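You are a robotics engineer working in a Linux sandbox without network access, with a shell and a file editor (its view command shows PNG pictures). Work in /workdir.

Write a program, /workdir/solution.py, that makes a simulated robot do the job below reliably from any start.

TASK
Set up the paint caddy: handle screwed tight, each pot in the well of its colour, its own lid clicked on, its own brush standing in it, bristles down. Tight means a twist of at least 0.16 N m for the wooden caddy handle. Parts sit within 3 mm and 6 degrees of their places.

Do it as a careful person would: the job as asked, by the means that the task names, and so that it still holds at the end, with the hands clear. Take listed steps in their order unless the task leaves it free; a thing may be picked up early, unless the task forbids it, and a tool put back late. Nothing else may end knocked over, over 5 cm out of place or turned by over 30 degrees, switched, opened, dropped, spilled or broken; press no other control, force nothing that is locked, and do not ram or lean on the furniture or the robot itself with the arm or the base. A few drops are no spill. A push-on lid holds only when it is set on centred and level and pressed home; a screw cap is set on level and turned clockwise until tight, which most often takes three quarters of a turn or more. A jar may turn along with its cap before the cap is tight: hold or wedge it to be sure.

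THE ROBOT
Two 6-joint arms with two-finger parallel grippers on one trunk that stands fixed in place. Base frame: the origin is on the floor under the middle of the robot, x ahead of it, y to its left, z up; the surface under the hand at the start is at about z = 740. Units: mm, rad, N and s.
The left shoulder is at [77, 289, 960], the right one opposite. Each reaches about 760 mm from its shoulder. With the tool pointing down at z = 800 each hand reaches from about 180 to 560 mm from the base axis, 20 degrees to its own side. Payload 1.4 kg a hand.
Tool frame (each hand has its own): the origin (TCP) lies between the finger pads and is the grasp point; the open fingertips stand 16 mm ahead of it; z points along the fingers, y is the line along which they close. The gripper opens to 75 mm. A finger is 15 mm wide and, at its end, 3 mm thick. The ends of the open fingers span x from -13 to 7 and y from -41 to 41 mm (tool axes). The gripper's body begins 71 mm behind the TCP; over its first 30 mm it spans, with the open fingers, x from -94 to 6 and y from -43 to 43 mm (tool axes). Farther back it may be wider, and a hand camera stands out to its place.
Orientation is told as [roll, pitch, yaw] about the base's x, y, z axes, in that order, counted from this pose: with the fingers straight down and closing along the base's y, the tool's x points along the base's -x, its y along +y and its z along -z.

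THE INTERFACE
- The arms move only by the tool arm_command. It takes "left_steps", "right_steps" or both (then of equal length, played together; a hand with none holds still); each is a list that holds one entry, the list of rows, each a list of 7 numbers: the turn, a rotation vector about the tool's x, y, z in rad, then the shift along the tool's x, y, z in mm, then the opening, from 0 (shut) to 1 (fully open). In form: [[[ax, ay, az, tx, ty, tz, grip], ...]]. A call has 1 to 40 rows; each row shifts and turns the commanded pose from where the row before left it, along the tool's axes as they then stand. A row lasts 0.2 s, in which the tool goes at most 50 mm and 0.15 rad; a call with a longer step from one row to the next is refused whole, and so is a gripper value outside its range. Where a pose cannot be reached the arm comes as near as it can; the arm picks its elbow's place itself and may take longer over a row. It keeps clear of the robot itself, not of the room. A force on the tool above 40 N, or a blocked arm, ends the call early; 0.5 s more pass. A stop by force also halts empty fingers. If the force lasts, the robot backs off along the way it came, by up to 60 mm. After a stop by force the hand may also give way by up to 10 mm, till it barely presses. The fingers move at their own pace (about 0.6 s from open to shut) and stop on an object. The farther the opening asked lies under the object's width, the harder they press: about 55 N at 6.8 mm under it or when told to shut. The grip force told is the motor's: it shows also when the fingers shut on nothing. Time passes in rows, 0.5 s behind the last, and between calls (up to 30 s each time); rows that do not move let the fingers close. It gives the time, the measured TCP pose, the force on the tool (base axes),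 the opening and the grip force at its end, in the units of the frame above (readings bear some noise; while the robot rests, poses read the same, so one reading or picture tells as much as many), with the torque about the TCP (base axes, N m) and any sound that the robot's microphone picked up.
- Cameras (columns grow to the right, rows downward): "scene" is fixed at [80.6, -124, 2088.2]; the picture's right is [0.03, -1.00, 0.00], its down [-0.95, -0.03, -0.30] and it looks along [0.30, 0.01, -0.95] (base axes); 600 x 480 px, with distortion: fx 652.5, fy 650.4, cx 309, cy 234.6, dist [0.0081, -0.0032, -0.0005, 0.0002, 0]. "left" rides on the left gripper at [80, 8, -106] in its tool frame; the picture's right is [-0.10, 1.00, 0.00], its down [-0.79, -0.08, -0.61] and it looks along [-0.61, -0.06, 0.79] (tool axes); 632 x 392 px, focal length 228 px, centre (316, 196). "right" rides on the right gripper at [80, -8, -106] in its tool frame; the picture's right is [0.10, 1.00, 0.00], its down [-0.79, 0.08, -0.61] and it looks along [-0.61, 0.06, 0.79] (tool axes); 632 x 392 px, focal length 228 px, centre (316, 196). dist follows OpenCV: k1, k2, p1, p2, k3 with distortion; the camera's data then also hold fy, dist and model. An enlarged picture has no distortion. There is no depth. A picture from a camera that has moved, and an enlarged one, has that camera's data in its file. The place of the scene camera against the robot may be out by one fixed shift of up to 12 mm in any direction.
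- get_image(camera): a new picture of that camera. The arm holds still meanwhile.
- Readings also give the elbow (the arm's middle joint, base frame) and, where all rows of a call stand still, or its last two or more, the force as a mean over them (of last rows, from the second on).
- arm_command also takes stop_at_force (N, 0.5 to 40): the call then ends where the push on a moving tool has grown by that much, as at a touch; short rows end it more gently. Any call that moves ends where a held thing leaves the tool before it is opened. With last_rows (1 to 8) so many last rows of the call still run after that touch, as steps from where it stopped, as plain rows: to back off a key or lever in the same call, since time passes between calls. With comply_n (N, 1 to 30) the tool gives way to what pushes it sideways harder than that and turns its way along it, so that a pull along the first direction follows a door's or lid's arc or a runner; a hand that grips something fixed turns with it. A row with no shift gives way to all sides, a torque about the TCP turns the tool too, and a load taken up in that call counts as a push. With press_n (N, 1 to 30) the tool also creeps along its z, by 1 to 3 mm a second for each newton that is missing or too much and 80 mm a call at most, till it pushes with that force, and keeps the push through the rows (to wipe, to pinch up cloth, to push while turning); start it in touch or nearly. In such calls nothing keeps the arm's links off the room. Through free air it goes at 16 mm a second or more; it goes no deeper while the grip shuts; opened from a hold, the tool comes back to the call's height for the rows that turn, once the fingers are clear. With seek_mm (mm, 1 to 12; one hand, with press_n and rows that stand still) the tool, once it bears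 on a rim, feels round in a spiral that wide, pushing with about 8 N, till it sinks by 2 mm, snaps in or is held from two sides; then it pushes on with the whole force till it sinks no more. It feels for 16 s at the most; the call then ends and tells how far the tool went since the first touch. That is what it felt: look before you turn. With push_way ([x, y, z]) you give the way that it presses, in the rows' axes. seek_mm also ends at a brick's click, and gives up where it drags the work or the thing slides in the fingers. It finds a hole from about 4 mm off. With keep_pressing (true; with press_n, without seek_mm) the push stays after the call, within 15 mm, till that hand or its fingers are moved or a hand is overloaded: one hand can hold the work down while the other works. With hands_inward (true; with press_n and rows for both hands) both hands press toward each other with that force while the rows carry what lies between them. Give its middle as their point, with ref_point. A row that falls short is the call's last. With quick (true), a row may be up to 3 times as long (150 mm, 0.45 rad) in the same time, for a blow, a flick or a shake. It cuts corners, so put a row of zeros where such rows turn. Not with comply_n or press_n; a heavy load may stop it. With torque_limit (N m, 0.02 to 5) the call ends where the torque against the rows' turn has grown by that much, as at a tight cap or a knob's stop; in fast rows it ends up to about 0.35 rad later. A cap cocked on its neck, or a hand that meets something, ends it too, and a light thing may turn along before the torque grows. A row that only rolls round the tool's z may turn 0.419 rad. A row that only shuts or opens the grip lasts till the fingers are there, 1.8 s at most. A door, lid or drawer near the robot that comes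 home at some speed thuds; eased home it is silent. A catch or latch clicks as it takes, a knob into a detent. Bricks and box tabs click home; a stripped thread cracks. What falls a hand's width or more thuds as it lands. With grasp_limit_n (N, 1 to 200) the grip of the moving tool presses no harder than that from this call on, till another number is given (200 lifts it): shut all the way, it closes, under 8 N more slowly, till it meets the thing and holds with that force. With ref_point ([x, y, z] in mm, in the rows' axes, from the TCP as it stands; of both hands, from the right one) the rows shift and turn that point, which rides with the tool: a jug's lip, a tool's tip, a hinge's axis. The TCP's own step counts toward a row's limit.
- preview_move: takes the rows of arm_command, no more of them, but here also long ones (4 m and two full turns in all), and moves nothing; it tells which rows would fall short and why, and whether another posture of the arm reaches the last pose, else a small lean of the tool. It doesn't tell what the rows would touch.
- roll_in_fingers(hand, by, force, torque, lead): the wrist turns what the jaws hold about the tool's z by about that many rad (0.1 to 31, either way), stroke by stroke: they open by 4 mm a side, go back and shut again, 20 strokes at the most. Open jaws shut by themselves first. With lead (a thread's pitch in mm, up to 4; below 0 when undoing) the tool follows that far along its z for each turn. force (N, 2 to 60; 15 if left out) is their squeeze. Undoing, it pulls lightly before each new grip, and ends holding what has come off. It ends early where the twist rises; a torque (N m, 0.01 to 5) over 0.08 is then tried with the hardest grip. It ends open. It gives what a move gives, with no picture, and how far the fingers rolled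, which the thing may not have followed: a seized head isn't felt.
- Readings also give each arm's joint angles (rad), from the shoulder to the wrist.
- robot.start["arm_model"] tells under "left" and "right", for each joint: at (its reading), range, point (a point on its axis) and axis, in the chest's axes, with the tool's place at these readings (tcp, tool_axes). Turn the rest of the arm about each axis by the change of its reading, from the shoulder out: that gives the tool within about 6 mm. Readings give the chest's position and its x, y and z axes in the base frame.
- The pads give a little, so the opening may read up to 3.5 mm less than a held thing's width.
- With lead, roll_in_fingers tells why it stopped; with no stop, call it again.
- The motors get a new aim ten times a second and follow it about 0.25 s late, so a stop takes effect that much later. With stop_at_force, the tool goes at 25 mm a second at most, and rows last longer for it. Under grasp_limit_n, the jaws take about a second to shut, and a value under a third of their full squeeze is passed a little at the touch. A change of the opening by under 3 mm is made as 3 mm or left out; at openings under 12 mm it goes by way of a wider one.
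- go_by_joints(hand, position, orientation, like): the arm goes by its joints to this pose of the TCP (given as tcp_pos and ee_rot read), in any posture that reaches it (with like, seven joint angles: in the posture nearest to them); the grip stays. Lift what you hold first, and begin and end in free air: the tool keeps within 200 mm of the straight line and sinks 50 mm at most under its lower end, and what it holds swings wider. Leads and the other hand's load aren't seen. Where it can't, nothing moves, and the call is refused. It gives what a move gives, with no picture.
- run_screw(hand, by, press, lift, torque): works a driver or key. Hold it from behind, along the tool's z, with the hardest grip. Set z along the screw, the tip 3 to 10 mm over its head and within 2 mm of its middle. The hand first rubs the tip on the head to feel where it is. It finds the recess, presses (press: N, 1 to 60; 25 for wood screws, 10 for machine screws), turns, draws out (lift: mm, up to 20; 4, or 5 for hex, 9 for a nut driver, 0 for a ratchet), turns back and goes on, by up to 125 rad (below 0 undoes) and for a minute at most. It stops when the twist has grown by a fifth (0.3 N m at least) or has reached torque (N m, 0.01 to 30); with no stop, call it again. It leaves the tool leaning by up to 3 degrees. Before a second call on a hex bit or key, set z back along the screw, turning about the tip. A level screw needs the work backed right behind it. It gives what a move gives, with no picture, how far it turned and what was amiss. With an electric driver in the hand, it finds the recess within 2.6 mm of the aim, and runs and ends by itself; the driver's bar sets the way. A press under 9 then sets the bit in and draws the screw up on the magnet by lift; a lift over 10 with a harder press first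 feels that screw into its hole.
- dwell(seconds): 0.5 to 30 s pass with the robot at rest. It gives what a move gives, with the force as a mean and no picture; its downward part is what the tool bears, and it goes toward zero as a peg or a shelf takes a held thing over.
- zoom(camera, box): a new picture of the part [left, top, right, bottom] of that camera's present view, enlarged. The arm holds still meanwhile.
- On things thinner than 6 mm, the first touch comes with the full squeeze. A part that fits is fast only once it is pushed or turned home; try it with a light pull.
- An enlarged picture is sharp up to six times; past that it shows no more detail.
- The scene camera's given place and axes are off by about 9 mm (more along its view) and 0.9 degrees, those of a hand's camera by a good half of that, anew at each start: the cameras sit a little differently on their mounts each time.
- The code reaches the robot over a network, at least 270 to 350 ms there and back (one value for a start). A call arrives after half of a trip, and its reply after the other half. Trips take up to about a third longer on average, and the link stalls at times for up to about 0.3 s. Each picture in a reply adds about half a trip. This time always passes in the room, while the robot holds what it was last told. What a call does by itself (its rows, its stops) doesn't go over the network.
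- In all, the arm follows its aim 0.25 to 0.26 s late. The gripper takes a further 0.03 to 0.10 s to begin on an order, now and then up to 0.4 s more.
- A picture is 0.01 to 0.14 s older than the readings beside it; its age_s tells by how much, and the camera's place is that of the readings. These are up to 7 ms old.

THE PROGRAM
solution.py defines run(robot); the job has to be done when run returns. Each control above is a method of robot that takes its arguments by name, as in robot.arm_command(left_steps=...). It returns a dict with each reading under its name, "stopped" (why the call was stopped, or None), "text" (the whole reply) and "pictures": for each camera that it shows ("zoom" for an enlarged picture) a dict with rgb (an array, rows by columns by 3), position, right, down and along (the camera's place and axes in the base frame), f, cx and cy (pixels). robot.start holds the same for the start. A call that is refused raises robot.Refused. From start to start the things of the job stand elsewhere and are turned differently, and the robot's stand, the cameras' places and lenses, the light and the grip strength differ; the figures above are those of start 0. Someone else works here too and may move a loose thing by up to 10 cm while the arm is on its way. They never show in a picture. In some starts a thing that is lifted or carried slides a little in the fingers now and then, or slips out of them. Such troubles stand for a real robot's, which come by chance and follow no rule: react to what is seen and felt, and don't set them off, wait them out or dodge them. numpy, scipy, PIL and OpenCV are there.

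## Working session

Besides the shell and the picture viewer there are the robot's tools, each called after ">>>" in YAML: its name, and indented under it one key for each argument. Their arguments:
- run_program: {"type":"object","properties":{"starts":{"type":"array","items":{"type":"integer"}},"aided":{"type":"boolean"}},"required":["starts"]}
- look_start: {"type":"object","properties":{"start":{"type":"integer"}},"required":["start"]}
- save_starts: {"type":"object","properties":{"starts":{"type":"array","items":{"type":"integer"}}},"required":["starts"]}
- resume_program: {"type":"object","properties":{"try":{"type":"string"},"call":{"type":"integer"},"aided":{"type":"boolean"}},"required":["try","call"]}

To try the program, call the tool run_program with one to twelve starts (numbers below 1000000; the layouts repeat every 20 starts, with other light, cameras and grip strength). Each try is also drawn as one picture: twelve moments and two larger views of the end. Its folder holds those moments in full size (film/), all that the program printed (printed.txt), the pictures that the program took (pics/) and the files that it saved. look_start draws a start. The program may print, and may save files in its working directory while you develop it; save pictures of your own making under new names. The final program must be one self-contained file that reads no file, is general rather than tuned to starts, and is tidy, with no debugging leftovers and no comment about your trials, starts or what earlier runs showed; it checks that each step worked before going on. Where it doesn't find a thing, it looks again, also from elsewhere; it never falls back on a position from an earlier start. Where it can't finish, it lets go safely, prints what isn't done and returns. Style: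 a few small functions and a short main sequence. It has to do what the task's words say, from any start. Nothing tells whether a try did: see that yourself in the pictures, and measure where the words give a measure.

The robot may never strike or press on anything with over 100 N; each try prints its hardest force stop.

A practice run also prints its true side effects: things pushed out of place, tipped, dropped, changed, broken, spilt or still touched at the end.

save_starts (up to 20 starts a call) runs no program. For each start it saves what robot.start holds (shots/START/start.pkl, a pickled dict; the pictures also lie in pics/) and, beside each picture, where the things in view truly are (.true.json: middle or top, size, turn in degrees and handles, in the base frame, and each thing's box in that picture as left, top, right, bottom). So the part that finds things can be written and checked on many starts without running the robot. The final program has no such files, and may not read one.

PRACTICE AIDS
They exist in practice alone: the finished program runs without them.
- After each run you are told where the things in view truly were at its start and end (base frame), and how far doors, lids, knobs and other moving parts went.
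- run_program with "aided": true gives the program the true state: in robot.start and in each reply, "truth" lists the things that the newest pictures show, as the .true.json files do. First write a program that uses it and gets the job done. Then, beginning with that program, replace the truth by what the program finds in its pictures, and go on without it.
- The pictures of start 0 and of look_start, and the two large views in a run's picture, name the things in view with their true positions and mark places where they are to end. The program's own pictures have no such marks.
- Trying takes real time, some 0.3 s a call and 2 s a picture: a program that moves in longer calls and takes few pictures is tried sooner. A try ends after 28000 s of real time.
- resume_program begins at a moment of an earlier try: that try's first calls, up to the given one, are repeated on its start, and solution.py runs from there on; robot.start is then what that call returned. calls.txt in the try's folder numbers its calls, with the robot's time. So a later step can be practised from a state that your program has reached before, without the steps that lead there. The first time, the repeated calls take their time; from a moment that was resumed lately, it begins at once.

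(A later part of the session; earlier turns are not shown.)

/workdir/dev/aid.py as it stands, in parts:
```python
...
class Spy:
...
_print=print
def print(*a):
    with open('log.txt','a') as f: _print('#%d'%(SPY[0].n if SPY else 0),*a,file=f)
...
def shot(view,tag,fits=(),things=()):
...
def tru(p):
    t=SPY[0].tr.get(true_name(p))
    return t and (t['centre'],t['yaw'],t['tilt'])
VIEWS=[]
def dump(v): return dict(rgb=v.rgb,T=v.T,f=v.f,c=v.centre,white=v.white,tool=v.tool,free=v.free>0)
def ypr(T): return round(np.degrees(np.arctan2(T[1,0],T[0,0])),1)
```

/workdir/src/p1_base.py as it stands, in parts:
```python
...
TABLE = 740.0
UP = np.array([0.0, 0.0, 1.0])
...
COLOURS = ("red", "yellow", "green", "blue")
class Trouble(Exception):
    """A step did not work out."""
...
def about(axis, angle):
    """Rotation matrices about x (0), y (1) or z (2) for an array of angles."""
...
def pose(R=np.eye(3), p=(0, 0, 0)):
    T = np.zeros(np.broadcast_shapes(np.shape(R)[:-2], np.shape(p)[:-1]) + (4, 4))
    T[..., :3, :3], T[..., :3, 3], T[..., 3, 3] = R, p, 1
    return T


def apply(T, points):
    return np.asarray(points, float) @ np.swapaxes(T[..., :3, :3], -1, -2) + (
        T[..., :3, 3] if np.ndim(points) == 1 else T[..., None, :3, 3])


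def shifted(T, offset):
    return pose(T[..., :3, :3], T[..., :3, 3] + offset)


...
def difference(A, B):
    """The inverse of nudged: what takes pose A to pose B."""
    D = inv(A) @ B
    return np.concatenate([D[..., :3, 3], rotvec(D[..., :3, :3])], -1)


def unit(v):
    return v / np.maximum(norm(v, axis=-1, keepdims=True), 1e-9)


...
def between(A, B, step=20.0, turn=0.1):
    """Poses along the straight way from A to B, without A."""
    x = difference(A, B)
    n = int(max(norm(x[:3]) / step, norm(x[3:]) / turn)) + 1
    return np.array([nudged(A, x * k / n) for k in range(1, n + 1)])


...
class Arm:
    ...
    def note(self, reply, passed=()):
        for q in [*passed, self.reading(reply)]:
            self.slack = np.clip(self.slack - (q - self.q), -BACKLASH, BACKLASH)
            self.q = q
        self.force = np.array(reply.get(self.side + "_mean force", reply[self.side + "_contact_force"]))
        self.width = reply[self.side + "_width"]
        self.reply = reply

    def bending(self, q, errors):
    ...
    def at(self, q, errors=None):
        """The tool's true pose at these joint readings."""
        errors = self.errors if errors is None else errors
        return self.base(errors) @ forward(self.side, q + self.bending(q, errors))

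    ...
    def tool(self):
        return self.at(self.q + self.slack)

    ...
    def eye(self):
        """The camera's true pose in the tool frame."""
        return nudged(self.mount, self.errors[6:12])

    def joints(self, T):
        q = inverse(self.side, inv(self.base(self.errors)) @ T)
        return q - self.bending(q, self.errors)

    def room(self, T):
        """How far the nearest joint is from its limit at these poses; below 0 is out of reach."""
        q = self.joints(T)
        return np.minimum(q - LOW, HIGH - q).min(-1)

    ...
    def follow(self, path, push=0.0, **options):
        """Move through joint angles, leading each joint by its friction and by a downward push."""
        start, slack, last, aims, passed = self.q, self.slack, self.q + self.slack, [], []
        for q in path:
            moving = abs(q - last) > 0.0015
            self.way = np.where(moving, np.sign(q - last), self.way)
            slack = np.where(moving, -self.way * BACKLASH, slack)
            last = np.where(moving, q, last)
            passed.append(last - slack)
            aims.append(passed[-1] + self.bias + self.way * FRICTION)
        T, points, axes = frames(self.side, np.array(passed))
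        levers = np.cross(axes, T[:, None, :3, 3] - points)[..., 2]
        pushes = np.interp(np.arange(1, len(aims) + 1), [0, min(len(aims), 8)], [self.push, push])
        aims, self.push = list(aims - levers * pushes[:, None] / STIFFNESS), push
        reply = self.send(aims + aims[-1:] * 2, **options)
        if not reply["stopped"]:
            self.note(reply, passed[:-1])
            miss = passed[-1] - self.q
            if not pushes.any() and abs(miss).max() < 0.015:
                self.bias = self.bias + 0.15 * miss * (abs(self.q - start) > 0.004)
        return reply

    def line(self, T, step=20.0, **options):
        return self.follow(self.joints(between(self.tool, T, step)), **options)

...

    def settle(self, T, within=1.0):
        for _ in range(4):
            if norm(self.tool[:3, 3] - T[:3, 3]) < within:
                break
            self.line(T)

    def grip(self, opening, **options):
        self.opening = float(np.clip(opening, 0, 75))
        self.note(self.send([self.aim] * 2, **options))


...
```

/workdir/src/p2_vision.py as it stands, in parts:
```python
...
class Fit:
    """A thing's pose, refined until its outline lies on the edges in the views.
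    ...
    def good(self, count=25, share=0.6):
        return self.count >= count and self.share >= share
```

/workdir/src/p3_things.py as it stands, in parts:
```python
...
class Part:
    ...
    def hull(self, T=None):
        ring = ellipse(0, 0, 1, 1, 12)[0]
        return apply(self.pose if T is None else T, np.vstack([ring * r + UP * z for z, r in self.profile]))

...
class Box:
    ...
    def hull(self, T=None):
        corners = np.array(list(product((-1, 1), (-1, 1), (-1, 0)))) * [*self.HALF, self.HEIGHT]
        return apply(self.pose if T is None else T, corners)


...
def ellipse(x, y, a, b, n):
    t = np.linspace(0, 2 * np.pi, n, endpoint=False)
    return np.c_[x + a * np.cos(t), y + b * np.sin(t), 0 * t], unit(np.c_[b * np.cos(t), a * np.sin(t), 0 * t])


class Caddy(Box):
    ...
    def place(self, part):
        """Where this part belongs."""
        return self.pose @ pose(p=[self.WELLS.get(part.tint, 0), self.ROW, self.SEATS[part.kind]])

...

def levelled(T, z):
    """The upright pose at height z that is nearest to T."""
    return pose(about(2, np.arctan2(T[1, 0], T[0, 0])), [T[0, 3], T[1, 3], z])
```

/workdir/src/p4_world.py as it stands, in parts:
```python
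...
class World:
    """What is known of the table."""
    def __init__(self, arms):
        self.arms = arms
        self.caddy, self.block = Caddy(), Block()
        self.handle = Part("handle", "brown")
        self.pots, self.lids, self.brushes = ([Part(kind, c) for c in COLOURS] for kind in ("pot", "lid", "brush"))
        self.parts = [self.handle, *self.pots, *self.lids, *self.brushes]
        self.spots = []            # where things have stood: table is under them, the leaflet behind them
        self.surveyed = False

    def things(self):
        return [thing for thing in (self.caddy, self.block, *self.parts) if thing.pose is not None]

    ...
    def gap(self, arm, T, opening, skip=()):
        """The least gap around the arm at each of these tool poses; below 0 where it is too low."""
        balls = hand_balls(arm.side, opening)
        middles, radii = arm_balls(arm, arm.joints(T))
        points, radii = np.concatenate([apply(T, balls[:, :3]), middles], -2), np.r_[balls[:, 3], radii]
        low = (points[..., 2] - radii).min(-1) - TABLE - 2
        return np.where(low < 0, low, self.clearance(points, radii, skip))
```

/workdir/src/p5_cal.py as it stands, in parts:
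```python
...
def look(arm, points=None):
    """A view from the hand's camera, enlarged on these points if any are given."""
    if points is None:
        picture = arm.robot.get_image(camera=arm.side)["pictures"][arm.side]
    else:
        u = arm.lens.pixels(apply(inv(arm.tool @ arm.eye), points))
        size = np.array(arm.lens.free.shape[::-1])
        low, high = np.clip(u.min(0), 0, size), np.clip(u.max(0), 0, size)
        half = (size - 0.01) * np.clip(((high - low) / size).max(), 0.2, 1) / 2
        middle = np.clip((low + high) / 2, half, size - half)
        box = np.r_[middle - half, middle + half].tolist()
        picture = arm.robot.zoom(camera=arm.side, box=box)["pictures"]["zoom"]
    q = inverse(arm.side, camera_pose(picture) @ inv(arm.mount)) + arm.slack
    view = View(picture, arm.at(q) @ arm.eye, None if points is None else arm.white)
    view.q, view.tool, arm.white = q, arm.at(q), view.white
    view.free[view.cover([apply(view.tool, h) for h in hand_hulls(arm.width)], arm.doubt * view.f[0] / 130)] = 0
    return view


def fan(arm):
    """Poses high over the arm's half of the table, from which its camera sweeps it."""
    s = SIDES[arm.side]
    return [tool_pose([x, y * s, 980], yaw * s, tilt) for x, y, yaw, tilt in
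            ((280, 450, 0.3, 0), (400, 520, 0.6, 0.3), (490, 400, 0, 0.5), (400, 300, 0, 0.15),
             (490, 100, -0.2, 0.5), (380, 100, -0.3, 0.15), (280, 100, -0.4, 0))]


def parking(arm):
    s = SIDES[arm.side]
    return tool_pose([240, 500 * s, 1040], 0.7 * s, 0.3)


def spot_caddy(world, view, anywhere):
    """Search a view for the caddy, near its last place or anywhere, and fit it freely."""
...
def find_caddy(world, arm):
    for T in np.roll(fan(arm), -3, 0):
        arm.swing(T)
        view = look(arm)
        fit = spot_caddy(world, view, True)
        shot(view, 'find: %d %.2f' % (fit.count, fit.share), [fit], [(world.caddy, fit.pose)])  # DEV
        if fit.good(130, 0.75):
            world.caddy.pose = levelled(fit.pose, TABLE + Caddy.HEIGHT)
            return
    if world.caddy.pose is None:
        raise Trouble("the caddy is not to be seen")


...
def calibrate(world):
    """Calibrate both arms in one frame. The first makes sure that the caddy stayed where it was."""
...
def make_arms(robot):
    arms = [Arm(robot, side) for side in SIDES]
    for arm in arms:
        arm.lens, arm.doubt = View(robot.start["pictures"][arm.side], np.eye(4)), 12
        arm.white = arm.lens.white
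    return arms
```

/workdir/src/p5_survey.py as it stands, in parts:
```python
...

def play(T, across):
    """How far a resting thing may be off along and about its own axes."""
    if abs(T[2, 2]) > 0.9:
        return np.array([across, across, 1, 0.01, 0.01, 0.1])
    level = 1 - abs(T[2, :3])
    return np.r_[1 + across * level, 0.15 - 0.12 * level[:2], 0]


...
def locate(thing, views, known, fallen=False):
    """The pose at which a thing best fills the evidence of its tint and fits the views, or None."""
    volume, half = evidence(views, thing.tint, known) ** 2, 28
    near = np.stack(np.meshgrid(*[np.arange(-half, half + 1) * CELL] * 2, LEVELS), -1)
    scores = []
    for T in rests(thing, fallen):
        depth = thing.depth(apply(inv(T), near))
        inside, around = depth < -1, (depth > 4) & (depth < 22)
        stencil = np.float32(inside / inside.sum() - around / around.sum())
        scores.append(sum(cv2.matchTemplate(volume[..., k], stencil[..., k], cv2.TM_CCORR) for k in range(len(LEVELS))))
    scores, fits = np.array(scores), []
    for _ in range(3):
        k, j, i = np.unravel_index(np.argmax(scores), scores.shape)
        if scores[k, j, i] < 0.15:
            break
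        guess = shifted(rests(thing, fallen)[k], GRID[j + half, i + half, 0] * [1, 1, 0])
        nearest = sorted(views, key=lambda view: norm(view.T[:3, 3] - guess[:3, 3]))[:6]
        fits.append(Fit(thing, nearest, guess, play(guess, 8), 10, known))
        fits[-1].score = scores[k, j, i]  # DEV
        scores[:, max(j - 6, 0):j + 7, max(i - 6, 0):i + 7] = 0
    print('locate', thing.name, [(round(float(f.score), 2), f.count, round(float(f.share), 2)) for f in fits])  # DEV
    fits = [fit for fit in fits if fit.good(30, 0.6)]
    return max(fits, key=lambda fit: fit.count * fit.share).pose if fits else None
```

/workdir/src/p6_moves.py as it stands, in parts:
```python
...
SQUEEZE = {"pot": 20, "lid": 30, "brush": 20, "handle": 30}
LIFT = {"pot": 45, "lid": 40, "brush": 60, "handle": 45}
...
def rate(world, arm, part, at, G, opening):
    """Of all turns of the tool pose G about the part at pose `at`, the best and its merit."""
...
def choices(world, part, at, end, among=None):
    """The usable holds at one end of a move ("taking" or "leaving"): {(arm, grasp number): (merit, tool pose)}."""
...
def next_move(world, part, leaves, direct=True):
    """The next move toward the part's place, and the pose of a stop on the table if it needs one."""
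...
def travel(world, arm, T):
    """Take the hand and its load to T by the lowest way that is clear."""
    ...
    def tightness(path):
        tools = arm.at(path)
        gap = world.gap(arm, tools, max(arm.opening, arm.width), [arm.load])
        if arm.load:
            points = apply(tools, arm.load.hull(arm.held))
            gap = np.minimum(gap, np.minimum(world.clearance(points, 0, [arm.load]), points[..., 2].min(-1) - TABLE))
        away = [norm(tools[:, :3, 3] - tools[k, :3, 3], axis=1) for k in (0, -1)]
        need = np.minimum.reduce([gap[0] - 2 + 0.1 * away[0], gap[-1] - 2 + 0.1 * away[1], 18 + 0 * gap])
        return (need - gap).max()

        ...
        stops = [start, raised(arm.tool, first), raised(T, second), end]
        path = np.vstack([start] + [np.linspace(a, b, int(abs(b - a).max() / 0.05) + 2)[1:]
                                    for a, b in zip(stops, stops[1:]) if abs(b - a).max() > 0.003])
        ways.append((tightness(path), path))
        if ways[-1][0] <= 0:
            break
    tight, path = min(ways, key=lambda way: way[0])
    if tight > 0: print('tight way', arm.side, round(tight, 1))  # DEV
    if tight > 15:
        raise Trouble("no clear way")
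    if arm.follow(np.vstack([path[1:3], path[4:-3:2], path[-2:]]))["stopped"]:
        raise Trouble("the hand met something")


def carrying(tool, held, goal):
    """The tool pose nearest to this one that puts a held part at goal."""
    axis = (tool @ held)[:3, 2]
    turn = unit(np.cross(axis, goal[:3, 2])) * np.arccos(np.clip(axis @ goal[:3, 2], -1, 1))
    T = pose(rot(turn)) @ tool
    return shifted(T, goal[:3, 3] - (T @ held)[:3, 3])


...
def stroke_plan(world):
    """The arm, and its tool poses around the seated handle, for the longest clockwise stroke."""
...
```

```bash
cd /workdir; python3 - <<'E'
p='src/p1_base.py';s=open(p).read()
s=s.replace('''            if not pushes.any() and abs(miss).max() < 0.015:
                self.bias = self.bias + 0.15 * miss * (abs(self.q - start) > 0.004)
        return reply
''','''            if not pushes.any() and abs(miss).max() < 0.015:
                self.bias = self.bias + 0.15 * miss * (abs(self.q - start) > 0.004)
            return reply
        raise Trouble(f"the {self.side} arm was stopped: {reply['stopped']}")
''')
s=s.replace('''        self.width = reply[self.side + "_width"]
        self.reply = reply
''','''        self.twist = reply[self.side + "_ft_torque"][2]
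        self.width = reply[self.side + "_width"]
''')
s=s.replace('''    def settle(self, T, within=1.0):
        for _ in range(4):
            if norm(self.tool[:3, 3] - T[:3, 3]) < within:
                break
            self.line(T)
''','''    def settle(self, T, within=1.0):
        for _ in range(3):
            self.line(T, 3)
            if norm(self.tool[:2, 3] - T[:2, 3]) < within:
                break

    def press(self, T, push):
        """Stay over T at the present height, pushing down."""
        self.follow(self.joints(np.array([shifted(T, UP * (self.tool[2, 3] - T[2, 3]))] * 4)), push)
''')
open(p,'w').write(s)

p='src/p5_survey.py';s=open(p).read()
s=s.replace('''def play(T, across):
    """How far a resting thing may be off along and about its own axes."""
    if abs(T[2, 2]) > 0.9:
        return np.array([across, across, 1, 0.01, 0.01, 0.1])
''','''def play(thing, T, across):
    """How far a resting thing may be off along and about its own axes."""
    if abs(T[2, 2]) > 0.9:
        return np.array([across, across, 1, 0.01, 0.01, 0.1 * isinstance(thing, Box)])
''').replace("play(guess, 8)","play(thing, guess, 8)")
s+='''

def park(world, arm):
    if norm(arm.tool[:3, 3] - parking(arm)[:3, 3]) > 20:
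        travel(world, arm, parking(arm))


def sweep(world):
    """Views of the whole table from the hands that are empty."""
    views = []
    for arm in sorted(world.arms, key=lambda arm: arm is not world.active):
        park(world, arm)
    for arm in world.arms:
        if not arm.load:
            for T in fan(arm):
                travel(world, arm, T)
                views.append(look(arm))
            park(world, arm)
    return views


def survey(world):
    """Look over the table and find everything that is not in a hand."""
    world.surveyed = False
    views, caddy = sweep(world), world.caddy
    fit = Fit(caddy, views, levelled(caddy.pose), play(caddy, caddy.pose, 8), 10, world.seated)
    for view in sorted(views, key=lambda view: abs(view.T[1, 3] - caddy.pose[1, 3])):
        if fit.good(150, 0.7):
            break
        guess = levelled(spot_caddy(world, view, True).pose)
        fit = Fit(caddy, views, guess, play(caddy, guess, 8), 10, world.seated)
    if not fit.good(150, 0.7):
        raise Trouble("the caddy is not to be seen")
    world.set_caddy(fit.pose)
    loads = [arm.load for arm in world.arms if arm.load]
    known = [caddy, *world.seated]
    for fallen in (False, True):
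        for thing in (world.block, *world.brushes, *world.pots, *world.lids, world.handle):
            found = None if thing in known + loads else locate(thing, views, known, fallen)
            if found is not None:
                known.append(thing)
                world.spots += list(thing.hull(found)[:, :2].mean(0, keepdims=True))
            if found is not None or (thing not in known and not loads):
                thing.pose = found
    world.spots += list(apply(caddy.pose, list(product((-150, -50, 50, 150), (-40, 40), [0])))[:, :2])
    world.surveyed = True
    for t in world.things(): print('  found', t.name, t.hull().mean(0), round(t.pose[2, 2], 2), tru(t))  # DEV
'''
s=s.replace('''    print('locate', thing.name''','''    if not fits or not fits[0].good(30, 0.8): print('locate', thing.name''')
open(p,'w').write(s)

p='src/p3_things.py';s=open(p).read()
s=s.replace('''def levelled(T, z):
    """The upright pose at height z that is nearest to T."""
    return pose(about(2, np.arctan2(T[1, 0], T[0, 0])), [T[0, 3], T[1, 3], z])''','''def levelled(T):
    """The pose nearest to T in which the caddy stands on the table."""
    return pose(about(2, np.arctan2(T[1, 0], T[0, 0])), [T[0, 3], T[1, 3], TABLE + Caddy.HEIGHT])''')
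open(p,'w').write(s)

p='src/p5_cal.py';s=open(p).read()
s=s.replace("levelled(fit.pose, TABLE + Caddy.HEIGHT)","levelled(fit.pose)")
s=s.replace('''    view.q, view.tool, arm.white = q, arm.at(q), view.white
''','''    view.q, view.tool, arm.white = q, arm.at(q), view.white
    if arm.load:
        arm.load.pose = view.tool @ arm.held
''')
open(p,'w').write(s)

p='src/p4_world.py';s=open(p).read()
s=s.replace('''        self.surveyed = False

''','''        self.seated = []           # the parts that are in their places
        self.surveyed = False
        self.active = None         # the arm that moved last

    def set_caddy(self, T):
        self.caddy.pose = T
        for part in self.seated:
            part.pose = self.caddy.place(part)

''')
open(p,'w').write(s)

p='src/p6_moves.py';s=open(p).read()
s=s.replace('''        need = np.minimum.reduce([gap[0] - 2 + 0.1 * away[0], gap[-1] - 2 + 0.1 * away[1], 18 + 0 * gap])
''','''        slope = 0.1 if world.surveyed else 0.6
        need = np.minimum.reduce([gap[0] - 2 + slope * away[0], gap[-1] - 2 + slope * away[1], 18 + 0 * gap])
''')
s=s.replace('''    if tight > 15:
        raise Trouble("no clear way")
    if arm.follow(np.vstack([path[1:3], path[4:-3:2], path[-2:]]))["stopped"]:
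        raise Trouble("the hand met something")
''','''    if tight > 15 and world.surveyed:
        raise Trouble("no clear way")
    world.active = arm
    arm.follow(np.vstack([path[1:3], path[4:-3:2], path[-2:]]))
''')
open(p,'w').write(s)
E
cat > src/p7_steps.py <<'E'


# ---------------------------------------------------------------- handling

# Heights of a part over its place: hovering, the stops on the way down, the most at which it is in.
DESCENT = {"handle": (21, [10], 10), "pot": (29, [16, 1], 6), "lid": (14, [4], 5.5), "brush": (89, [60, 3], 8)}
TRIALS = [(0, 0), (0, 0), (1.5, 0), (-1.5, 0), (0, 1.5), (0, -1.5), (2.5, 1), (-2.5, -1)]   # mm off the aim


def around(thing, margin):
    return np.vstack([thing.hull() + margin * way for way in np.r_[np.eye(3), -np.eye(3)]])


def sight(world, arm, part):
    """Measure where a resting part is."""
    view = look(arm, around(part, 14))
    fit = Fit(part, [view], part.pose, play(part, part.pose, 6), 10, world.things())
    shot(view, 'see %s: %d %.2f' % (part.name, fit.count, fit.share), [fit], [(part, fit.pose)])  # DEV
    print('see', part.name, fit.count, round(fit.share, 2), difference(part.pose, fit.pose)[:3], apply(fit.pose, [0, 0, part.length / 2]), tru(part))  # DEV
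    if not fit.good(20, 0.6):
        raise Trouble(f"the {part.name} is not where it was")
    part.pose = fit.pose


def sight_load(world, arm, view):
    """Measure how the part sits in the fingers."""
    part = arm.load
    for wide in (1, 3):
        fit = Fit(part, [view], view.tool @ arm.held, wide * np.array([3, 3, 3, 0.06, 0.06, 0]), 8 * wide, world.things())
        d = difference(view.tool @ arm.held, fit.pose)  # DEV
        shot(view, 'held %s: %d %.2f' % (part.name, fit.count, fit.share), [fit], [(part, fit.pose)])  # DEV
        print('held', part.name, fit.count, round(fit.share, 2), d[:3], np.degrees(d[3:5]), apply(fit.pose, [0, 0, part.length / 2]), tru(part))  # DEV
        if fit.good(25, 0.65):
            part.pose, arm.held = fit.pose, inv(view.tool) @ fit.pose
            return
    raise Trouble(f"the {part.name} is not seen in the fingers")


def sight_caddy_again(world, views):
    caddy = world.caddy
    fit = Fit(caddy, views, levelled(caddy.pose), [4, 4, 1, 0.004, 0.004, 0.03], 8, world.things())
    shot(views[0], 'caddy: %d %.2f' % (fit.count, fit.share), [fit], [(caddy, fit.pose)])  # DEV
    print('caddy', fit.count, round(fit.share, 2), difference(caddy.pose, fit.pose)[:3], fit.pose[:3, 3], ypr(fit.pose), tru(caddy))  # DEV
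    if fit.good(40, 0.6):
        world.set_caddy(fit.pose)
    elif fit.visible > 60:
        raise Trouble("the caddy is not where it was")


def measure(world, arm):
    """Look at the load and at its place together. Returns the place."""
    part = arm.load
    seat = world.caddy.place(part)
    entry = apply(seat, ellipse(0, 0, 36, 36, 8)[0] + UP * (DESCENT[part.kind][0] - 22))
    views = [look(arm), look(arm, np.vstack([around(part, 8), entry]))]
    sight_load(world, arm, views[1])
    sight_caddy_again(world, views)
    seat = world.caddy.place(part)
    if part.kind == "lid":
        pot = world.pots[COLOURS.index(part.tint)]
        fit = Fit(pot, views[1:], pot.pose, [1, 1, 0.5, 0.01, 0.01, 0], 4, world.things())
        shot(views[1], 'pot: %d %.2f' % (fit.count, fit.share), [fit], [(pot, fit.pose)])  # DEV
        print('pot', fit.count, round(fit.share, 2), apply(fit.pose, UP * 62) - apply(pot.pose, UP * 62))  # DEV
        if fit.good(20, 0.6):
            seat = shifted(seat, (apply(fit.pose, UP * pot.length) - apply(pot.pose, UP * pot.length)) * [1, 1, 0])
    return seat


def take(world, part, move):
    """Look at a part from close by, grip it and lift it."""
    arm, lift = move.arm, UP * LIFT[part.kind]
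    grip = inv(part.pose) @ move.take
    for other in world.arms:
        if other is not arm:
            park(world, other)
    arm.opening = move.grasp.taking
    travel(world, arm, shifted(move.take, lift))
    sight(world, arm, part)
    arm.line(shifted(part.pose @ grip, 0.75 * lift), 5)
    sight(world, arm, part)
    T = part.pose @ grip
    if world.gap(arm, T, arm.opening, [part]) < -1.5:
        raise Trouble(f"no room to take the {part.name}")
    arm.line(shifted(T, UP * 12), 6)
    arm.line(T, 3)
    print('at', arm.tool[:3, 3] - T[:3, 3], arm.force)  # DEV
    if norm(arm.tool[:3, 3] - T[:3, 3]) > 2.5:
        arm.line(T, 3)
    if norm(arm.tool[:3, 3] - T[:3, 3]) > 6:
        raise Trouble(f"the fingers did not get around the {part.name}")
    held = inv(arm.tool) @ part.pose
    arm.grip(0, grasp_limit_n=SQUEEZE[part.kind])
    print('width', arm.width)  # DEV
    if not -5 < arm.width - move.grasp.width < 3:
        arm.grip(move.grasp.taking)
        raise Trouble(f"the fingers missed the {part.name}")
    arm.load, arm.held = part, shifted(held, [0, -held[1, 3] + (inv(T) @ part.pose)[1, 3], 0])
    arm.line(shifted(T, lift), 8)
    sight_load(world, arm, look(arm, around(part, 12)))


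def let_go(world, arm):
    """Open the fingers, rise, and make sure that the part stays."""
    part = arm.load
    arm.press(arm.tool, 0)
    part.pose, arm.load = arm.tool @ arm.held, None
    arm.grip(arm.width + 11)
    arm.line(shifted(arm.tool, UP * LIFT[part.kind]), 6)


def set_down(world, arm, stop, T):
    part = arm.load
    travel(world, arm, shifted(T, UP * 35))
    sight_load(world, arm, look(arm, around(part, 12)))
    T = carrying(arm.tool, arm.held, stop)
    arm.line(shifted(T, UP * 8), 5)
    arm.line(shifted(T, -UP), 2)
    arm.press(T, 2)
    print('set', arm.tool[:3, 3] - T[:3, 3], arm.force)  # DEV
    let_go(world, arm)
    part.pose[2, 3] = stop[2, 3]
    sight(world, arm, part)


def hover(world, arm, offset):
    """Bring the load right over its place. Returns the tool's pose with the load in place."""
    above = UP * DESCENT[arm.load.kind][0]
    for turn in range(5):
        seat = measure(world, arm)
        T = shifted(carrying(arm.tool, arm.held, seat), offset)
        miss = (arm.tool @ arm.held - shifted(T, above) @ arm.held)[:3, 3]
        print('   miss', miss)  # DEV
        if turn and norm(miss[:2]) < 1.2 and abs(miss[2]) < 4:
            break
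        if arm.room(T) < 0 or world.gap(arm, T, arm.width + 6, [arm.load]) < -2:
            raise Trouble(f"the {arm.load.name} sits askew in the fingers")
        arm.line(shifted(T, above), 3)
    return T


def insert(world, arm, T):
    """Lower the load into its place, trying anew where it lands on a rim."""
    part = arm.load
    above, stops, most = DESCENT[part.kind]
    travel(world, arm, shifted(T, UP * (above + 14)))
    ahead = unit((T[:3, 3] - (T @ arm.eye)[:3, 3]) * [1, 1, 0])
    for along, aside in TRIALS:
        T, start = hover(world, arm, along * ahead + aside * np.cross(UP, ahead)), above
        for stop in stops:
            arm.follow(arm.joints(between(shifted(T, UP * start), shifted(T, UP * stop), 2.5)))
            start = stop
            print('down', stop, arm.tool[:3, 3] - T[:3, 3], arm.force)  # DEV
            if arm.tool[2, 3] - T[2, 3] > stop + 5:
                break
        arm.press(T, 3)
        print('press', arm.tool[:3, 3] - T[:3, 3], arm.force)  # DEV
        if arm.tool[2, 3] - T[2, 3] < most:
            return T
        arm.line(shifted(T, UP * (above + 5)), 3)
    raise Trouble(f"the {part.name} does not go in")


def click(arm, T):
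    """Press the lid home."""
    arm.grip(0, grasp_limit_n=200)
    arm.heard = ""
    for push in (8, 14, 18, 22, 26, 30):
        arm.press(T, push)
        print('click', push, arm.tool[:3, 3] - T[:3, 3], arm.force, arm.heard)  # DEV
        if "snap" in arm.heard or "click" in arm.heard:
            return
    arm.line(shifted(T, UP * 25), 3)
    raise Trouble(f"the {arm.load.name} does not click")


def screw(world, arm, T, sweep):
    """Turn the handle clockwise, stroke by stroke, until the twist has risen."""
    handle, running, firm = world.handle, [], 0
    angles = np.radians(np.arange(5, sweep + 1, 5))
    for stroke in range(45):
        seat = world.caddy.place(handle)
        T = carrying(T, arm.held, shifted(seat, UP * 3))
        axis = pose(p=seat[:3, 3])
        arc, twists = axis @ pose(about(2, -angles)) @ inv(axis) @ T, []
        if stroke:
            arm.settle(T)
            arm.grip(0, grasp_limit_n=20)
        for piece in np.array_split(arc, len(arc) // 3):
            arm.follow(arm.joints(piece), 5)
            base = np.median(running[:8], 0)[len(twists)] if running else 0.1
            twists.append(arm.twist)
            firm = firm + 1 if arm.twist - base > 0.17 else 0
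            if firm == 2:
                break
        print('stroke', stroke, np.round(np.array(twists) * 100), arm.tool[:3, 3] - piece[-1][:3, 3], arm.force, arm.width, tru(handle))  # DEV
        if firm == 2:
            return
        running.append(twists)
        arm.press(arc[-1], 0)
        arm.load = None
        arm.grip(56)
        arm.follow(arm.joints(np.concatenate([arc[::-2], [T]])))
        arm.load = handle
        sight_caddy_again(world, [look(arm)])
    raise Trouble("the handle does not get tight")


def check(world, arm, part):
    """Make sure by sight that a part sits in its place."""
    part.pose = world.caddy.place(part)
    views = [look(arm), look(arm, around(part, 14))]
    sight_caddy_again(world, views)
    seat = world.caddy.place(part)
    fit = Fit(part, views[1:], seat, [2, 2, 3, 0.04, 0.04, 0], 6, world.things())
    shot(views[1], 'check %s: %d %.2f' % (part.name, fit.count, fit.share), [fit], [(part, fit.pose)])  # DEV
    d = difference(seat, fit.pose); print('CHECK', part.name, fit.count, round(fit.share, 2), d[:3], np.degrees(d[3:5]), tru(part))  # DEV
    if not fit.good(15, 0.5):
        raise Trouble(f"the {part.name} is not in its place")


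def deliver(world, arm, strokes):
    """Put the load in its place and make it fast."""
    part = arm.load
    if part is world.handle:
        T = carrying(strokes[0], arm.held, world.caddy.place(part))
    else:
        _, T = rate(world, arm, part, world.caddy.place(part), inv(arm.held), arm.width + 9)
    if T is None:
        raise Trouble(f"no room to place the {part.name}")
    T = insert(world, arm, T)
    if part.kind == "handle":
        screw(world, arm, T, 5 * (len(strokes) - 1))
    if part.kind == "lid":
        click(arm, T)
    let_go(world, arm)
    check(world, arm, part)
    world.seated.append(part)


def install(world, part):
    """Bring a part to its place, by way of the table where no one grasp serves."""
    for _ in range(4):
        strokes = None
        if part is world.handle:
            arm, number, strokes = stroke_plan(world)
            leaves = {(arm, number): (0, strokes[0])}
        else:
            leaves = choices(world, part, world.caddy.place(part), "leaving")
        move, stop = next_move(world, part, leaves)
        print('=====', part.name, move.arm.side, 'tilt', np.degrees(np.arccos(-move.take[2, 2])).round(), 'stop', stop if stop is None else stop[:3, 3])  # DEV
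        take(world, part, move)
        if stop is None:
            return deliver(world, move.arm, strokes)
        set_down(world, move.arm, stop, move.leave)
    raise Trouble(f"the {part.name} does not get to its place")
E
cat > src/p8_main.py <<'E'


def run(robot):
    robot = Spy(robot)  # DEV
    world = World(make_arms(robot))
    try:
        calibrate(world)
        survey(world)
        for part in world.parts:
            install(world, part)
    except Trouble as trouble:
        print("TROUBLE", trouble)
        _print("TROUBLE", trouble)
E
sed -i 's/^VIEWS=\[\]/VIEWS=[]/' dev/aid.py; dev/build.sh ../dev/aid.py
```

```text
(no output)
```

>>> run_program:
  starts: [22,43]
  aided: true

```text
start 22: the program ran to its end; ended at 812 s after 394 calls; force stops 0; side effects: none; picture: runs/017_start22/film.png
truly, at the start (base frame, mm): paint caddy middle [472.0, 36.0, 764.0], turned -92.0 degrees; red paint pot middle [529.0, 262.0, 771.0], turned -19.0 degrees; red chubby brush middle [433.0, -250.0, 822.0], turned -78.0 degrees; yellow paint pot middle [520.0, 428.0, 771.0], turned 75.0 degrees; yellow chubby brush middle [442.0, -295.0, 822.0], turned -78.0 degrees; green paint pot middle [652.0, 279.0, 771.0], turned -166.0 degrees; green chubby brush middle [452.0, -340.0, 822.0], turned -78.0 degrees; blue paint pot middle [612.0, 116.0, 771.0], turned 43.0 degrees; blue chubby brush middle [423.0, -205.0, 822.0], turned -78.0 degrees; wooden caddy handle middle [273.0, 174.0, 757.0], turned -115.0 degrees; red funnel lid middle [331.0, -96.0, 751.0], turned -93.0 degrees; yellow funnel lid middle [435.0, 363.0, 751.0], turned 174.0 degrees; green funnel lid middle [365.0, 170.0, 751.0], turned 73.0 degrees; blue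 funnel lid middle [598.0, -60.0, 751.0], turned 64.0 degrees; brush block middle [438.0, -273.0, 764.0], turned -78.0 degrees
truly, at the end (base frame, mm): paint caddy middle [472.0, 34.0, 764.0], turned -92.0 degrees; red paint pot middle [483.0, 170.0, 779.0], turned -28.0 degrees; red chubby brush middle [433.0, -250.0, 822.0], turned -78.0 degrees; yellow paint pot middle [520.0, 428.0, 771.0], turned 75.0 degrees; yellow chubby brush middle [442.0, -295.0, 822.0], turned -78.0 degrees; green paint pot middle [652.0, 279.0, 771.0], turned -166.0 degrees; green chubby brush middle [452.0, -340.0, 822.0], turned -78.0 degrees; blue paint pot middle [612.0, 116.0, 771.0], turned 43.0 degrees; blue chubby brush middle [423.0, -205.0, 822.0], turned -78.0 degrees; wooden caddy handle middle [478.0, 34.0, 827.0], turned -171.0 degrees; red funnel lid middle [331.0, -96.0, 751.0], turned -93.0 degrees; yellow funnel lid middle [435.0, 363.0, 751.0], turned 174.0 degrees; green funnel lid middle [365.0, 170.0, 751.0], turned 73.0 degrees; blue funnel lid middle [598.0, -60.0, 751.0], turned 64.0 degrees; brush block middle [438.0, -273.0, 764.0], turned -78.0 degrees
TROUBLE the fingers did not get around the yellow pot

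start 43: the program ran to its end; ended at 243 s after 91 calls; force stops 0; side effects: none; picture: runs/017_start43/film.png
truly, at the start (base frame, mm): paint caddy middle [493.0, 29.0, 764.0], turned -87.0 degrees; red paint pot middle [330.0, 402.0, 771.0], turned 50.0 degrees; red chubby brush middle [532.0, -258.0, 822.0], turned -69.0 degrees; yellow paint pot middle [579.0, 453.0, 771.0], turned -60.0 degrees; yellow chubby brush middle [549.0, -301.0, 822.0], turned -69.0 degrees; green paint pot middle [277.0, 184.0, 771.0], turned 11.0 degrees; green chubby brush middle [565.0, -344.0, 822.0], turned -69.0 degrees; blue paint pot middle [586.0, 273.0, 771.0], turned 176.0 degrees; blue chubby brush middle [516.0, -215.0, 822.0], turned -69.0 degrees; wooden caddy handle middle [638.0, -109.0, 757.0], turned -54.0 degrees; red funnel lid middle [309.0, -100.0, 751.0], turned 134.0 degrees; yellow funnel lid middle [473.0, 262.0, 751.0], turned 53.0 degrees; green funnel lid middle [425.0, -205.0, 751.0], turned 43.0 degrees; blue funnel lid middle [371.0, 135.0, 751.0], turned -137.0 degrees; brush block middle [541.0, -280.0, 764.0], turned -69.0 degrees
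truly, at the end (base frame, mm): paint caddy middle [493.0, 29.0, 764.0], turned -87.0 degrees; red paint pot middle [330.0, 402.0, 771.0], turned 50.0 degrees; red chubby brush middle [532.0, -258.0, 822.0], turned -69.0 degrees; yellow paint pot middle [579.0, 453.0, 771.0], turned -60.0 degrees; yellow chubby brush middle [549.0, -301.0, 822.0], turned -69.0 degrees; green paint pot middle [277.0, 184.0, 771.0], turned 11.0 degrees; green chubby brush middle [565.0, -344.0, 822.0], turned -69.0 degrees; blue paint pot middle [586.0, 273.0, 771.0], turned 176.0 degrees; blue chubby brush middle [516.0, -215.0, 822.0], turned -69.0 degrees; wooden caddy handle middle [638.0, -109.0, 757.0], turned -54.0 degrees; red funnel lid middle [309.0, -100.0, 751.0], turned 134.0 degrees; yellow funnel lid middle [473.0, 262.0, 751.0], turned 53.0 degrees; green funnel lid middle [425.0, -205.0, 751.0], turned 43.0 degrees; blue funnel lid middle [371.0, 135.0, 751.0], turned -137.0 degrees; brush block middle [541.0, -280.0, 764.0], turned -69.0 degrees; leaflet middle [815.0, 142.0, 873.0], turned -90.0 degrees
TROUBLE the fingers did not get around the brown handle
```

```bash
cd /workdir; grep -v found runs/017_start22/log.txt | cut -c1-170; echo; grep -v found runs/017_start43/log.txt | cut -c1-170
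```

```text
#26 cal left [1.3 0.7 0.9 0.5 1.7 1.  2.3 0.2 1.6 1.2 0.8] [469.5  29. ] [-0.   0.4 -0.4  0.4 -1.9  0.4] [-1.6  1.4  2.7] [-0.1  0.   0.  -2.4] [ 0.1 -1.1]
#49 cal right [1.2 1.4 1.3 1.1 1.5 2.3 2.3 0.4 1.2 2.6 1. ] [462.6  35.7] [ 0.   0.3 -0.1  2.5  0.4 -1.2] [ 0.8 -1.9 -0.1] [-0.1 -0.  -0.  -3.4] [ 0.2 -1. ]
#53 check 158 0.9813664596273292 [ 0.   0.2 -0.6 -0.  -0.  -0. ]
#83 locate brush block [(0.52, 310, 0.74), (0.42, 213, 0.52), (0.41, 205, 0.52)]
#83 ===== brown handle left tilt 36.0 stop [310.  40. 740.]
#85 see brown handle 158 0.98 [-2.6  1.  -0.7] [269.3 170.5 756. ] ([273.0, 174.0, 757.0], -115.0, 88)
#87 see brown handle 159 0.98 [ 0.2  0.3 -0. ] [269.5 170.4 756.1] ([273.0, 174.0, 757.0], -115.0, 88)
#89 at [4.  0.2 0.8] [-0.6  0.1  0.6]
#91 width 34.8
#93 held brown handle 77 0.99 [2.  0.5 0.6] [-0.3 -1.8] [273.6 171.3 801.5] ([278.0, 175.0, 802.0], -132.0, 87)
#95 held brown handle 138 1.01 [-1.9  0.3  0.1] [0.1 0.9] [307.8  42.5 827.3] ([313.0, 48.0, 829.0], 127.0, 3)
#98 set [-0.8 -0.3 -1.3] [-0.7  0.8  5.1]
#102 see brown handle 83 0.75 [ 9.7 -2.3 -2.1] [306.   47.7 792.4] ([311.0, 51.0, 794.0], 128.0, 0)
#102 ===== brown handle left tilt 15.0 stop None
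#104 see brown handle 133 0.83 [-0.9  1.5  0.8] [305.1  46.6 793.2] ([311.0, 51.0, 794.0], 128.0, 0)
#106 see brown handle 140 0.88 [-0.3 -0.6  0.1] [305.7  46.7 793.3] ([311.0, 51.0, 794.0], 128.0, 0)
#108 at [-0. -0.  1.] [ 0.3 -0.2  0.6]
#109 width 34.8
#111 held brown handle 104 0.98 [-1.4  1.4  1.6] [0.7 0.2] [305.5  45.7 837.1] ([311.0, 50.0, 839.0], 128.0, 1)
#114 held brown handle 134 0.99 [-0.2 -0.  -0.4] [-0. -0.] [471.9  31.  861.4] ([477.0, 34.0, 863.0], -170.0, 1)
#114 caddy 453 1.0 [-0.1  0.2  0.5] [466.1  32.6 772.1] -92.1 ([472.0, 36.0, 764.0], -92.0, 0)
#114    miss [-0.4 -1.4 13.8]
#117 held brown handle 132 0.97 [-0.1 -0.  -0.1] [ 0. -0.] [470.5  33.6 843.4] ([475.0, 37.0, 843.0], -170.0, 1)
#117 caddy 442 1.0 [0.4 0.8 1.6] [466.9  32.2 773.7] -92.1 ([472.0, 36.0, 764.0], -92.0, 0)
#117    miss [-3.3  2.3 -6.2]
#120 held brown handle 136 1.0 [0. 0. 0.] [-0. -0.] [472.2  33.6 844.9] ([477.0, 37.0, 845.0], -170.0, 1)
#120 caddy 433 1.0 [-0.4 -0.5 -0.2] [466.5  32.6 773.5] -92.1 ([472.0, 36.0, 764.0], -92.0, 0)
#120    miss [-0.3  1.7 -4.1]
#123 held brown handle 134 0.99 [-0.  -0.1  0. ] [-0.  0.] [471.9  33.3 844.9] ([476.0, 36.0, 845.0], -170.0, 1)
#123 caddy 434 1.0 [-0.2  0.2 -0. ] [466.7  32.8 773.5] -92.1 ([472.0, 36.0, 764.0], -92.0, 0)
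#123    miss [-1.   1.2 -4. ]
#126 held brown handle 137 1.01 [ 0.  0. -0.] [ 0. -0.] [471.8  31.8 847.6] ([476.0, 35.0, 848.0], -170.0, 1)
#126 caddy 437 1.0 [ 0.   0.3 -0.2] [467.   32.8 773.3] -92.0 ([472.0, 36.0, 764.0], -92.0, 0)
#126    miss [-1.3 -0.7 -1.3]
#128 down 10 [-1.   1.4 12.8] [ 1.7 -2.2  1.9]
#129 press [-0.2 -0.3 13.6] [ 0.3 -0.6 -0.4]
#132 held brown handle 135 0.99 [ 0. -0. -0.] [-0. -0.] [474.   32.8 854.5] ([479.0, 36.0, 856.0], -170.0, 0)
#132 caddy 440 1.01 [ 0.2 -0.6 -1.5] [466.4  32.6 771.8] -92.0 ([472.0, 36.0, 764.0], -92.0, 0)
#132    miss [1.9 0.3 7.6]
#135 held brown handle 132 0.97 [-0.  -0.1  0. ] [-0.1 -0. ] [472.4  33.3 847.5] ([478.0, 37.0, 849.0], -170.0, 0)
#135 caddy 431 0.99 [ 0.5 -0.7  0.4] [465.7  32.2 772.1] -92.1 ([472.0, 36.0, 764.0], -92.0, 0)
#135    miss [0.6 1.3 0.2]
#138 held brown handle 136 1.0 [0.  0.  0.1] [0.  0.1] [471.2  34.1 845.3] ([476.0, 37.0, 847.0], -170.0, 1)
#138 caddy 439 1.0 [-0.8  0.4  0.1] [466.1  33.  772.3] -92.1 ([472.0, 36.0, 764.0], -92.0, 0)
#138    miss [-1.2  1.1 -2.6]
#141 held brown handle 137 1.01 [-0.  0. -0.] [ 0. -0.] [471.4  33.6 845.4] ([476.0, 37.0, 847.0], -170.0, 1)
#141 caddy 432 0.99 [ 0.   0.5 -0.3] [466.6  33.  772. ] -92.1 ([472.0, 36.0, 764.0], -92.0, 0)
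#141    miss [-1.9  1.  -2.1]
#144 held brown handle 136 1.0 [-0.1 -0.  -0.1] [-0. -0.] [472.   34.1 846.2] ([477.0, 37.0, 848.0], -170.0, 0)
#144 caddy 434 0.99 [ 0.2 -0.3  0.1] [466.3  32.8 772. ] -92.1 ([472.0, 36.0, 764.0], -92.0, 0)
#144    miss [-0.3  1.6 -1.3]
#146 down 10 [0.3 0.  9.9] [ 2.6 -1.6  0.1]
#147 press [-0.   0.2  7.9] [ 1.8 -1.2  0.1]
#153 stroke 0 [6. 4. 3. 7. 4. 4.] [-0.7 -0.  -0.4] [-2.7  1.5  3.2] 34.8 ([478.0, 36.0, 831.0], 95.0, 0)
#157 caddy 277 1.0 [ 1.1 -0.5 -0. ] [465.8  31.7 772. ] -92.2 ([472.0, 36.0, 764.0], -92.0, 0)
#167 stroke 1 [ 7.  3.  7. 10.  9.  9.] [-1.1  1.5 -0.7] [-2.4  1.7  3.4] 34.8 ([478.0, 36.0, 831.0], 1.0, 0)
#171 caddy 277 1.0 [-0.1 -0.   0.1] [465.7  31.8 772.1] -92.2 ([472.0, 36.0, 764.0], -92.0, 0)
#180 stroke 2 [9. 6. 4. 7. 3. 2.] [-0.7 -0.1  1.3] [-2.2  1.5  4.1] 35.0 ([478.0, 36.0, 831.0], -93.0, 0)
#184 caddy 280 1.0 [0.6 0.1 0.2] [465.8  31.2 772.3] -92.3 ([472.0, 36.0, 764.0], -92.0, 0)
#194 stroke 3 [ 5.  4.  3. 10.  5.  6.] [-1.2  2.2 -4.7] [-2.8  1.7  3.6] 35.2 ([478.0, 36.0, 830.0], 173.0, 0)
#198 caddy 278 0.99 [-0.8  0.1 -0.3] [466.  32. 772.] -92.2 ([472.0, 36.0, 764.0], -92.0, 0)
#207 stroke 4 [9. 9. 5. 1. 3. 5.] [-0.9  0.4 -0.6] [-1.7  1.2  5.3] 35.2 ([478.0, 36.0, 830.0], 79.0, 0)
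#211 caddy 280 1.0 [ 0.1 -0.2  0.1] [465.7  31.9 772. ] -92.2 ([472.0, 36.0, 764.0], -92.0, 0)
#221 stroke 5 [5. 7. 9. 4. 4. 6.] [-0.2 -0.3  0.3] [-2.8  1.6  4.3] 35.0 ([478.0, 36.0, 830.0], -17.0, 0)
#225 caddy 281 1.0 [ 1.  -0.2 -0. ] [465.5  30.9 772. ] -92.3 ([472.0, 36.0, 764.0], -92.0, 0)
#234 stroke 6 [2. 8. 5. 7. 7. 5.] [-1.4  3.4 -6.1] [-3.4  2.1  2.9] 35.0 ([478.0, 35.0, 829.0], -111.0, 0)
#238 caddy 279 0.99 [-0.4  0.6  0. ] [466.1  31.3 772. ] -92.2 ([472.0, 36.0, 764.0], -92.0, 0)
#247 stroke 7 [8. 5. 3. 4. 9. 5.] [-1.2  1.3 -4.1] [-2.8  1.2  3.3] 35.0 ([478.0, 35.0, 829.0], 154.0, 0)
#251 caddy 280 1.0 [ 0.5 -0.1 -0.2] [466.   30.9 771.8] -92.3 ([472.0, 35.0, 764.0], -92.0, 0)
#261 stroke 8 [5. 6. 5. 5. 4. 7.] [-0.7  1.4 -2.1] [-2.4  1.5  4.8] 35.2 ([478.0, 34.0, 829.0], 60.0, 0)
#265 caddy 279 0.99 [0.3 0.3 0.4] [466.2  30.6 772.2] -92.2 ([472.0, 35.0, 764.0], -92.0, 0)
#273 stroke 9 [4. 9. 5. 5. 6. 7.] [-1.   0.8 -1.2] [-2.6  1.4  4.2] 35.2 ([478.0, 34.0, 828.0], -35.0, 0)
#277 caddy 279 0.99 [ 2.  -0.8 -0.3] [465.4  28.6 771.9] -92.5 ([472.0, 34.0, 764.0], -92.0, 0)
#287 stroke 10 [5. 5. 3. 4. 6. 3.] [-0.2  1.4 -1.3] [-2.8  1.8  4.3] 35.0 ([478.0, 34.0, 828.0], -130.0, 0)
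#291 caddy 281 1.0 [-1.4  0.8  0.4] [466.3  30.  772.3] -92.2 ([472.0, 34.0, 764.0], -92.0, 0)
#301 stroke 11 [6. 3. 8. 5. 4. 6.] [-1.2  2.6 -3.9] [-2.9  1.9  4.1] 34.8 ([478.0, 34.0, 828.0], 135.0, 0)
#305 caddy 283 1.0 [ 0.6 -0.2 -0.1] [466.   29.4 772.2] -92.3 ([472.0, 34.0, 764.0], -92.0, 0)
#313 stroke 12 [10.  6.  3.  3.  8.  6.] [-0.2  0.4 -2.1] [-2.7  1.6  4.4] 35.0 ([478.0, 34.0, 827.0], 40.0, 0)
#317 caddy 284 1.0 [-0.3  0.   0.1] [466.1  29.8 772.3] -92.3 ([472.0, 34.0, 764.0], -92.0, 0)
#326 stroke 13 [9. 9. 9. 7. 3. 6.] [-0.7  2.1 -3. ] [-2.7  1.7  4.1] 35.2 ([478.0, 34.0, 827.0], -54.0, 0)
#330 caddy 283 1.0 [-0.2  0.5 -0.2] [466.6  30.  772. ] -92.2 ([472.0, 34.0, 764.0], -92.0, 0)
#338 stroke 14 [ 4. 10.  4.  4.  6.  7.] [-0.2  0.6 -2.3] [-2.8  1.7  4. ] 35.2 ([478.0, 34.0, 827.0], -149.0, 0)
#342 caddy 283 1.0 [ 0.2 -0.2  0.1] [466.4  29.7 772.1] -92.3 ([472.0, 34.0, 764.0], -92.0, 0)
#348 stroke 15 [33. 18. 33. 25.] [-0.8 -0.1 -4.9] [-2.3  1.4  3.6] 34.8 ([478.0, 34.0, 827.0], -171.0, 0)
#353 caddy 306 1.02 [-0.  -0.3 -0. ] [466.   29.8 772.1] -92.4 ([472.0, 34.0, 764.0], -92.0, 0)
#353 CHECK brown handle 112 0.71 [ 0.5  0.5 -1.3] [ 0.4 -0.2] ([478.0, 34.0, 827.0], -171.0, 0)
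#353 ===== red pot left tilt 16.0 stop None
#355 see red pot 109 0.97 [0.2 2.6 0.5] [524.7 260.3 769.7] ([529.0, 262.0, 771.0], -19.0, 0)
#357 see red pot 109 0.97 [ 0.6 -0.3  0.5] [525.3 260.1 770.2] ([529.0, 262.0, 771.0], -19.0, 0)
#359 at [ 3.3 -1.4  0.8] [-0.  -0.4  0.8]
#361 width 47.1
#363 held red pot 54 1.0 [ 1.7 -0.6  3.8] [0.1 0.4] [525.1 258.4 810. ] ([528.0, 260.0, 809.0], -19.0, 1)
#366 held red pot 79 1.01 [ 0.7 -0.  -0.9] [ 0.  -1.2] [477.9 162.6 816.7] ([482.0, 166.0, 818.0], -28.0, 1)
#366 caddy 362 1.0 [-1.2  1.4 -0.1] [467.4  30.9 772. ] -92.1 ([472.0, 34.0, 764.0], -92.0, 0)
#366    miss [-0.7 -4.9  8.9]
#369 held red pot 77 0.99 [-0.1 -0.   0.1] [-0.1 -0.2] [476.5 166.6 802.7] ([480.0, 168.0, 804.0], -28.0, 2)
#369 caddy 331 0.99 [-1.5  1.  -0.3] [468.5  32.4 771.8] -91.9 ([472.0, 34.0, 764.0], -92.0, 0)
#369    miss [-3.1 -2.6 -4.5]
#372 held red pot 75 0.96 [-0.  -0.1 -0. ] [-0.1 -0. ] [477.2 167.1 803.8] ([481.0, 169.0, 804.0], -28.0, 2)
#372 caddy 339 0.99 [0.6 0.3 0.9] [468.7  31.8 772.6] -91.9 ([472.0, 34.0, 764.0], -92.0, 0)
#372    miss [-3.  -1.2 -5.1]
#375 held red pot 78 1.0 [ 0.1  0.1 -0.1] [0.2 0.1] [478.1 169.2 804. ] ([482.0, 171.0, 804.0], -28.0, 2)
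#375 caddy 325 0.98 [ 0.1 -0.1  0.1] [468.6  31.7 772.7] -92.0 ([472.0, 34.0, 764.0], -92.0, 0)
#375    miss [-1.9  1.  -4.4]
#378 held red pot 78 1.0 [-0. -0.  0.] [-0.  -0.1] [477.4 167.5 804.1] ([481.0, 170.0, 804.0], -28.0, 2)
#378 caddy 336 0.99 [ 0.5 -0.7 -0.2] [467.9  31.1 772.5] -92.1 ([472.0, 34.0, 764.0], -92.0, 0)
#378    miss [-2.2 -0.5 -4.4]
#380 down 16 [ 0.5  0.3 18.9] [-0.5 -1.2  2.7]
#381 down 1 [ 1.1 -1.1  0. ] [-0.2  0.1  0.6]
#382 press [ 1.2 -0.6 -0.3] [ 1.2 -0.4  3. ]
#387 caddy 331 0.97 [ 0.4 -0.2  0.2] [467.7  30.7 772.8] -92.2 ([472.0, 34.0, 764.0], -92.0, 0)
#387 CHECK red pot 67 1.0 [ 0.4  0.7 -1.2] [ 0.4 -0.1] ([483.0, 170.0, 779.0], -28.0, 0)
#387 ===== yellow pot left tilt 1.0 stop None
#389 see yellow pot 105 0.94 [-1.7  2.6  1.4] [515.6 427.5 769.5] ([520.0, 428.0, 771.0], 75.0, 0)
#391 see yellow pot 111 0.99 [0.4 0.5 0.4] [516.  427.9 769.9] ([520.0, 428.0, 771.0], 75.0, 0)
#393 at [ 8.2 -0.9  6.6] [1.8 0.3 0.4]
#394 TROUBLE the fingers did not get around the yellow pot

#26 cal left [0.9 1.4 2.  1.  1.5 1.2 1.2 1.  1.  1.2 1. ] [487.4  29.2] [-0.   0.6 -0.2  1.5 -0.4 -3.9] [-0.9  3.5  0.2] [-0.1  0.  -0.  -0.9] [ 0.1 -1.1]
#49 cal right [1.1 1.  0.7 1.  1.1 1.8 0.9 1.  0.6 0.7 0.5] [493.6  28.7] [-0.   0.1 -0.3 -0.1 -0.4 -0.9] [-4.6 -1.1  7.8] [-0.1  0.   0.  -0.6] [ 0.1 -0.6]
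#53 check 172 0.9772727272727273 [-0.1  0.  -0.5 -0.  -0.   0. ]
#83 locate brush block [(0.53, 504, 0.8), (0.42, 333, 0.56), (0.4, 295, 0.49)]
#83 locate green pot [(0.6, 133, 0.4), (0.55, 104, 0.93), (0.21, 12, 0.11)]
#83 ===== brown handle right tilt 22.0 stop [275.5  20.  758. ]
#86 see brown handle 123 0.99 [ 0.6 -2.6 -1.9] [ 636.6 -112.2  755.4] ([638.0, -109.0, 757.0], -54.0, 88)
#88 see brown handle 139 0.93 [-0.1 -0.1  0.1] [ 636.4 -112.2  755.2] ([638.0, -109.0, 757.0], -54.0, 88)
#90 at [-2.1 -0.3 -2.5] [-1.9 -0.9  1. ]
#91 TROUBLE the fingers did not get around the brown handle
```

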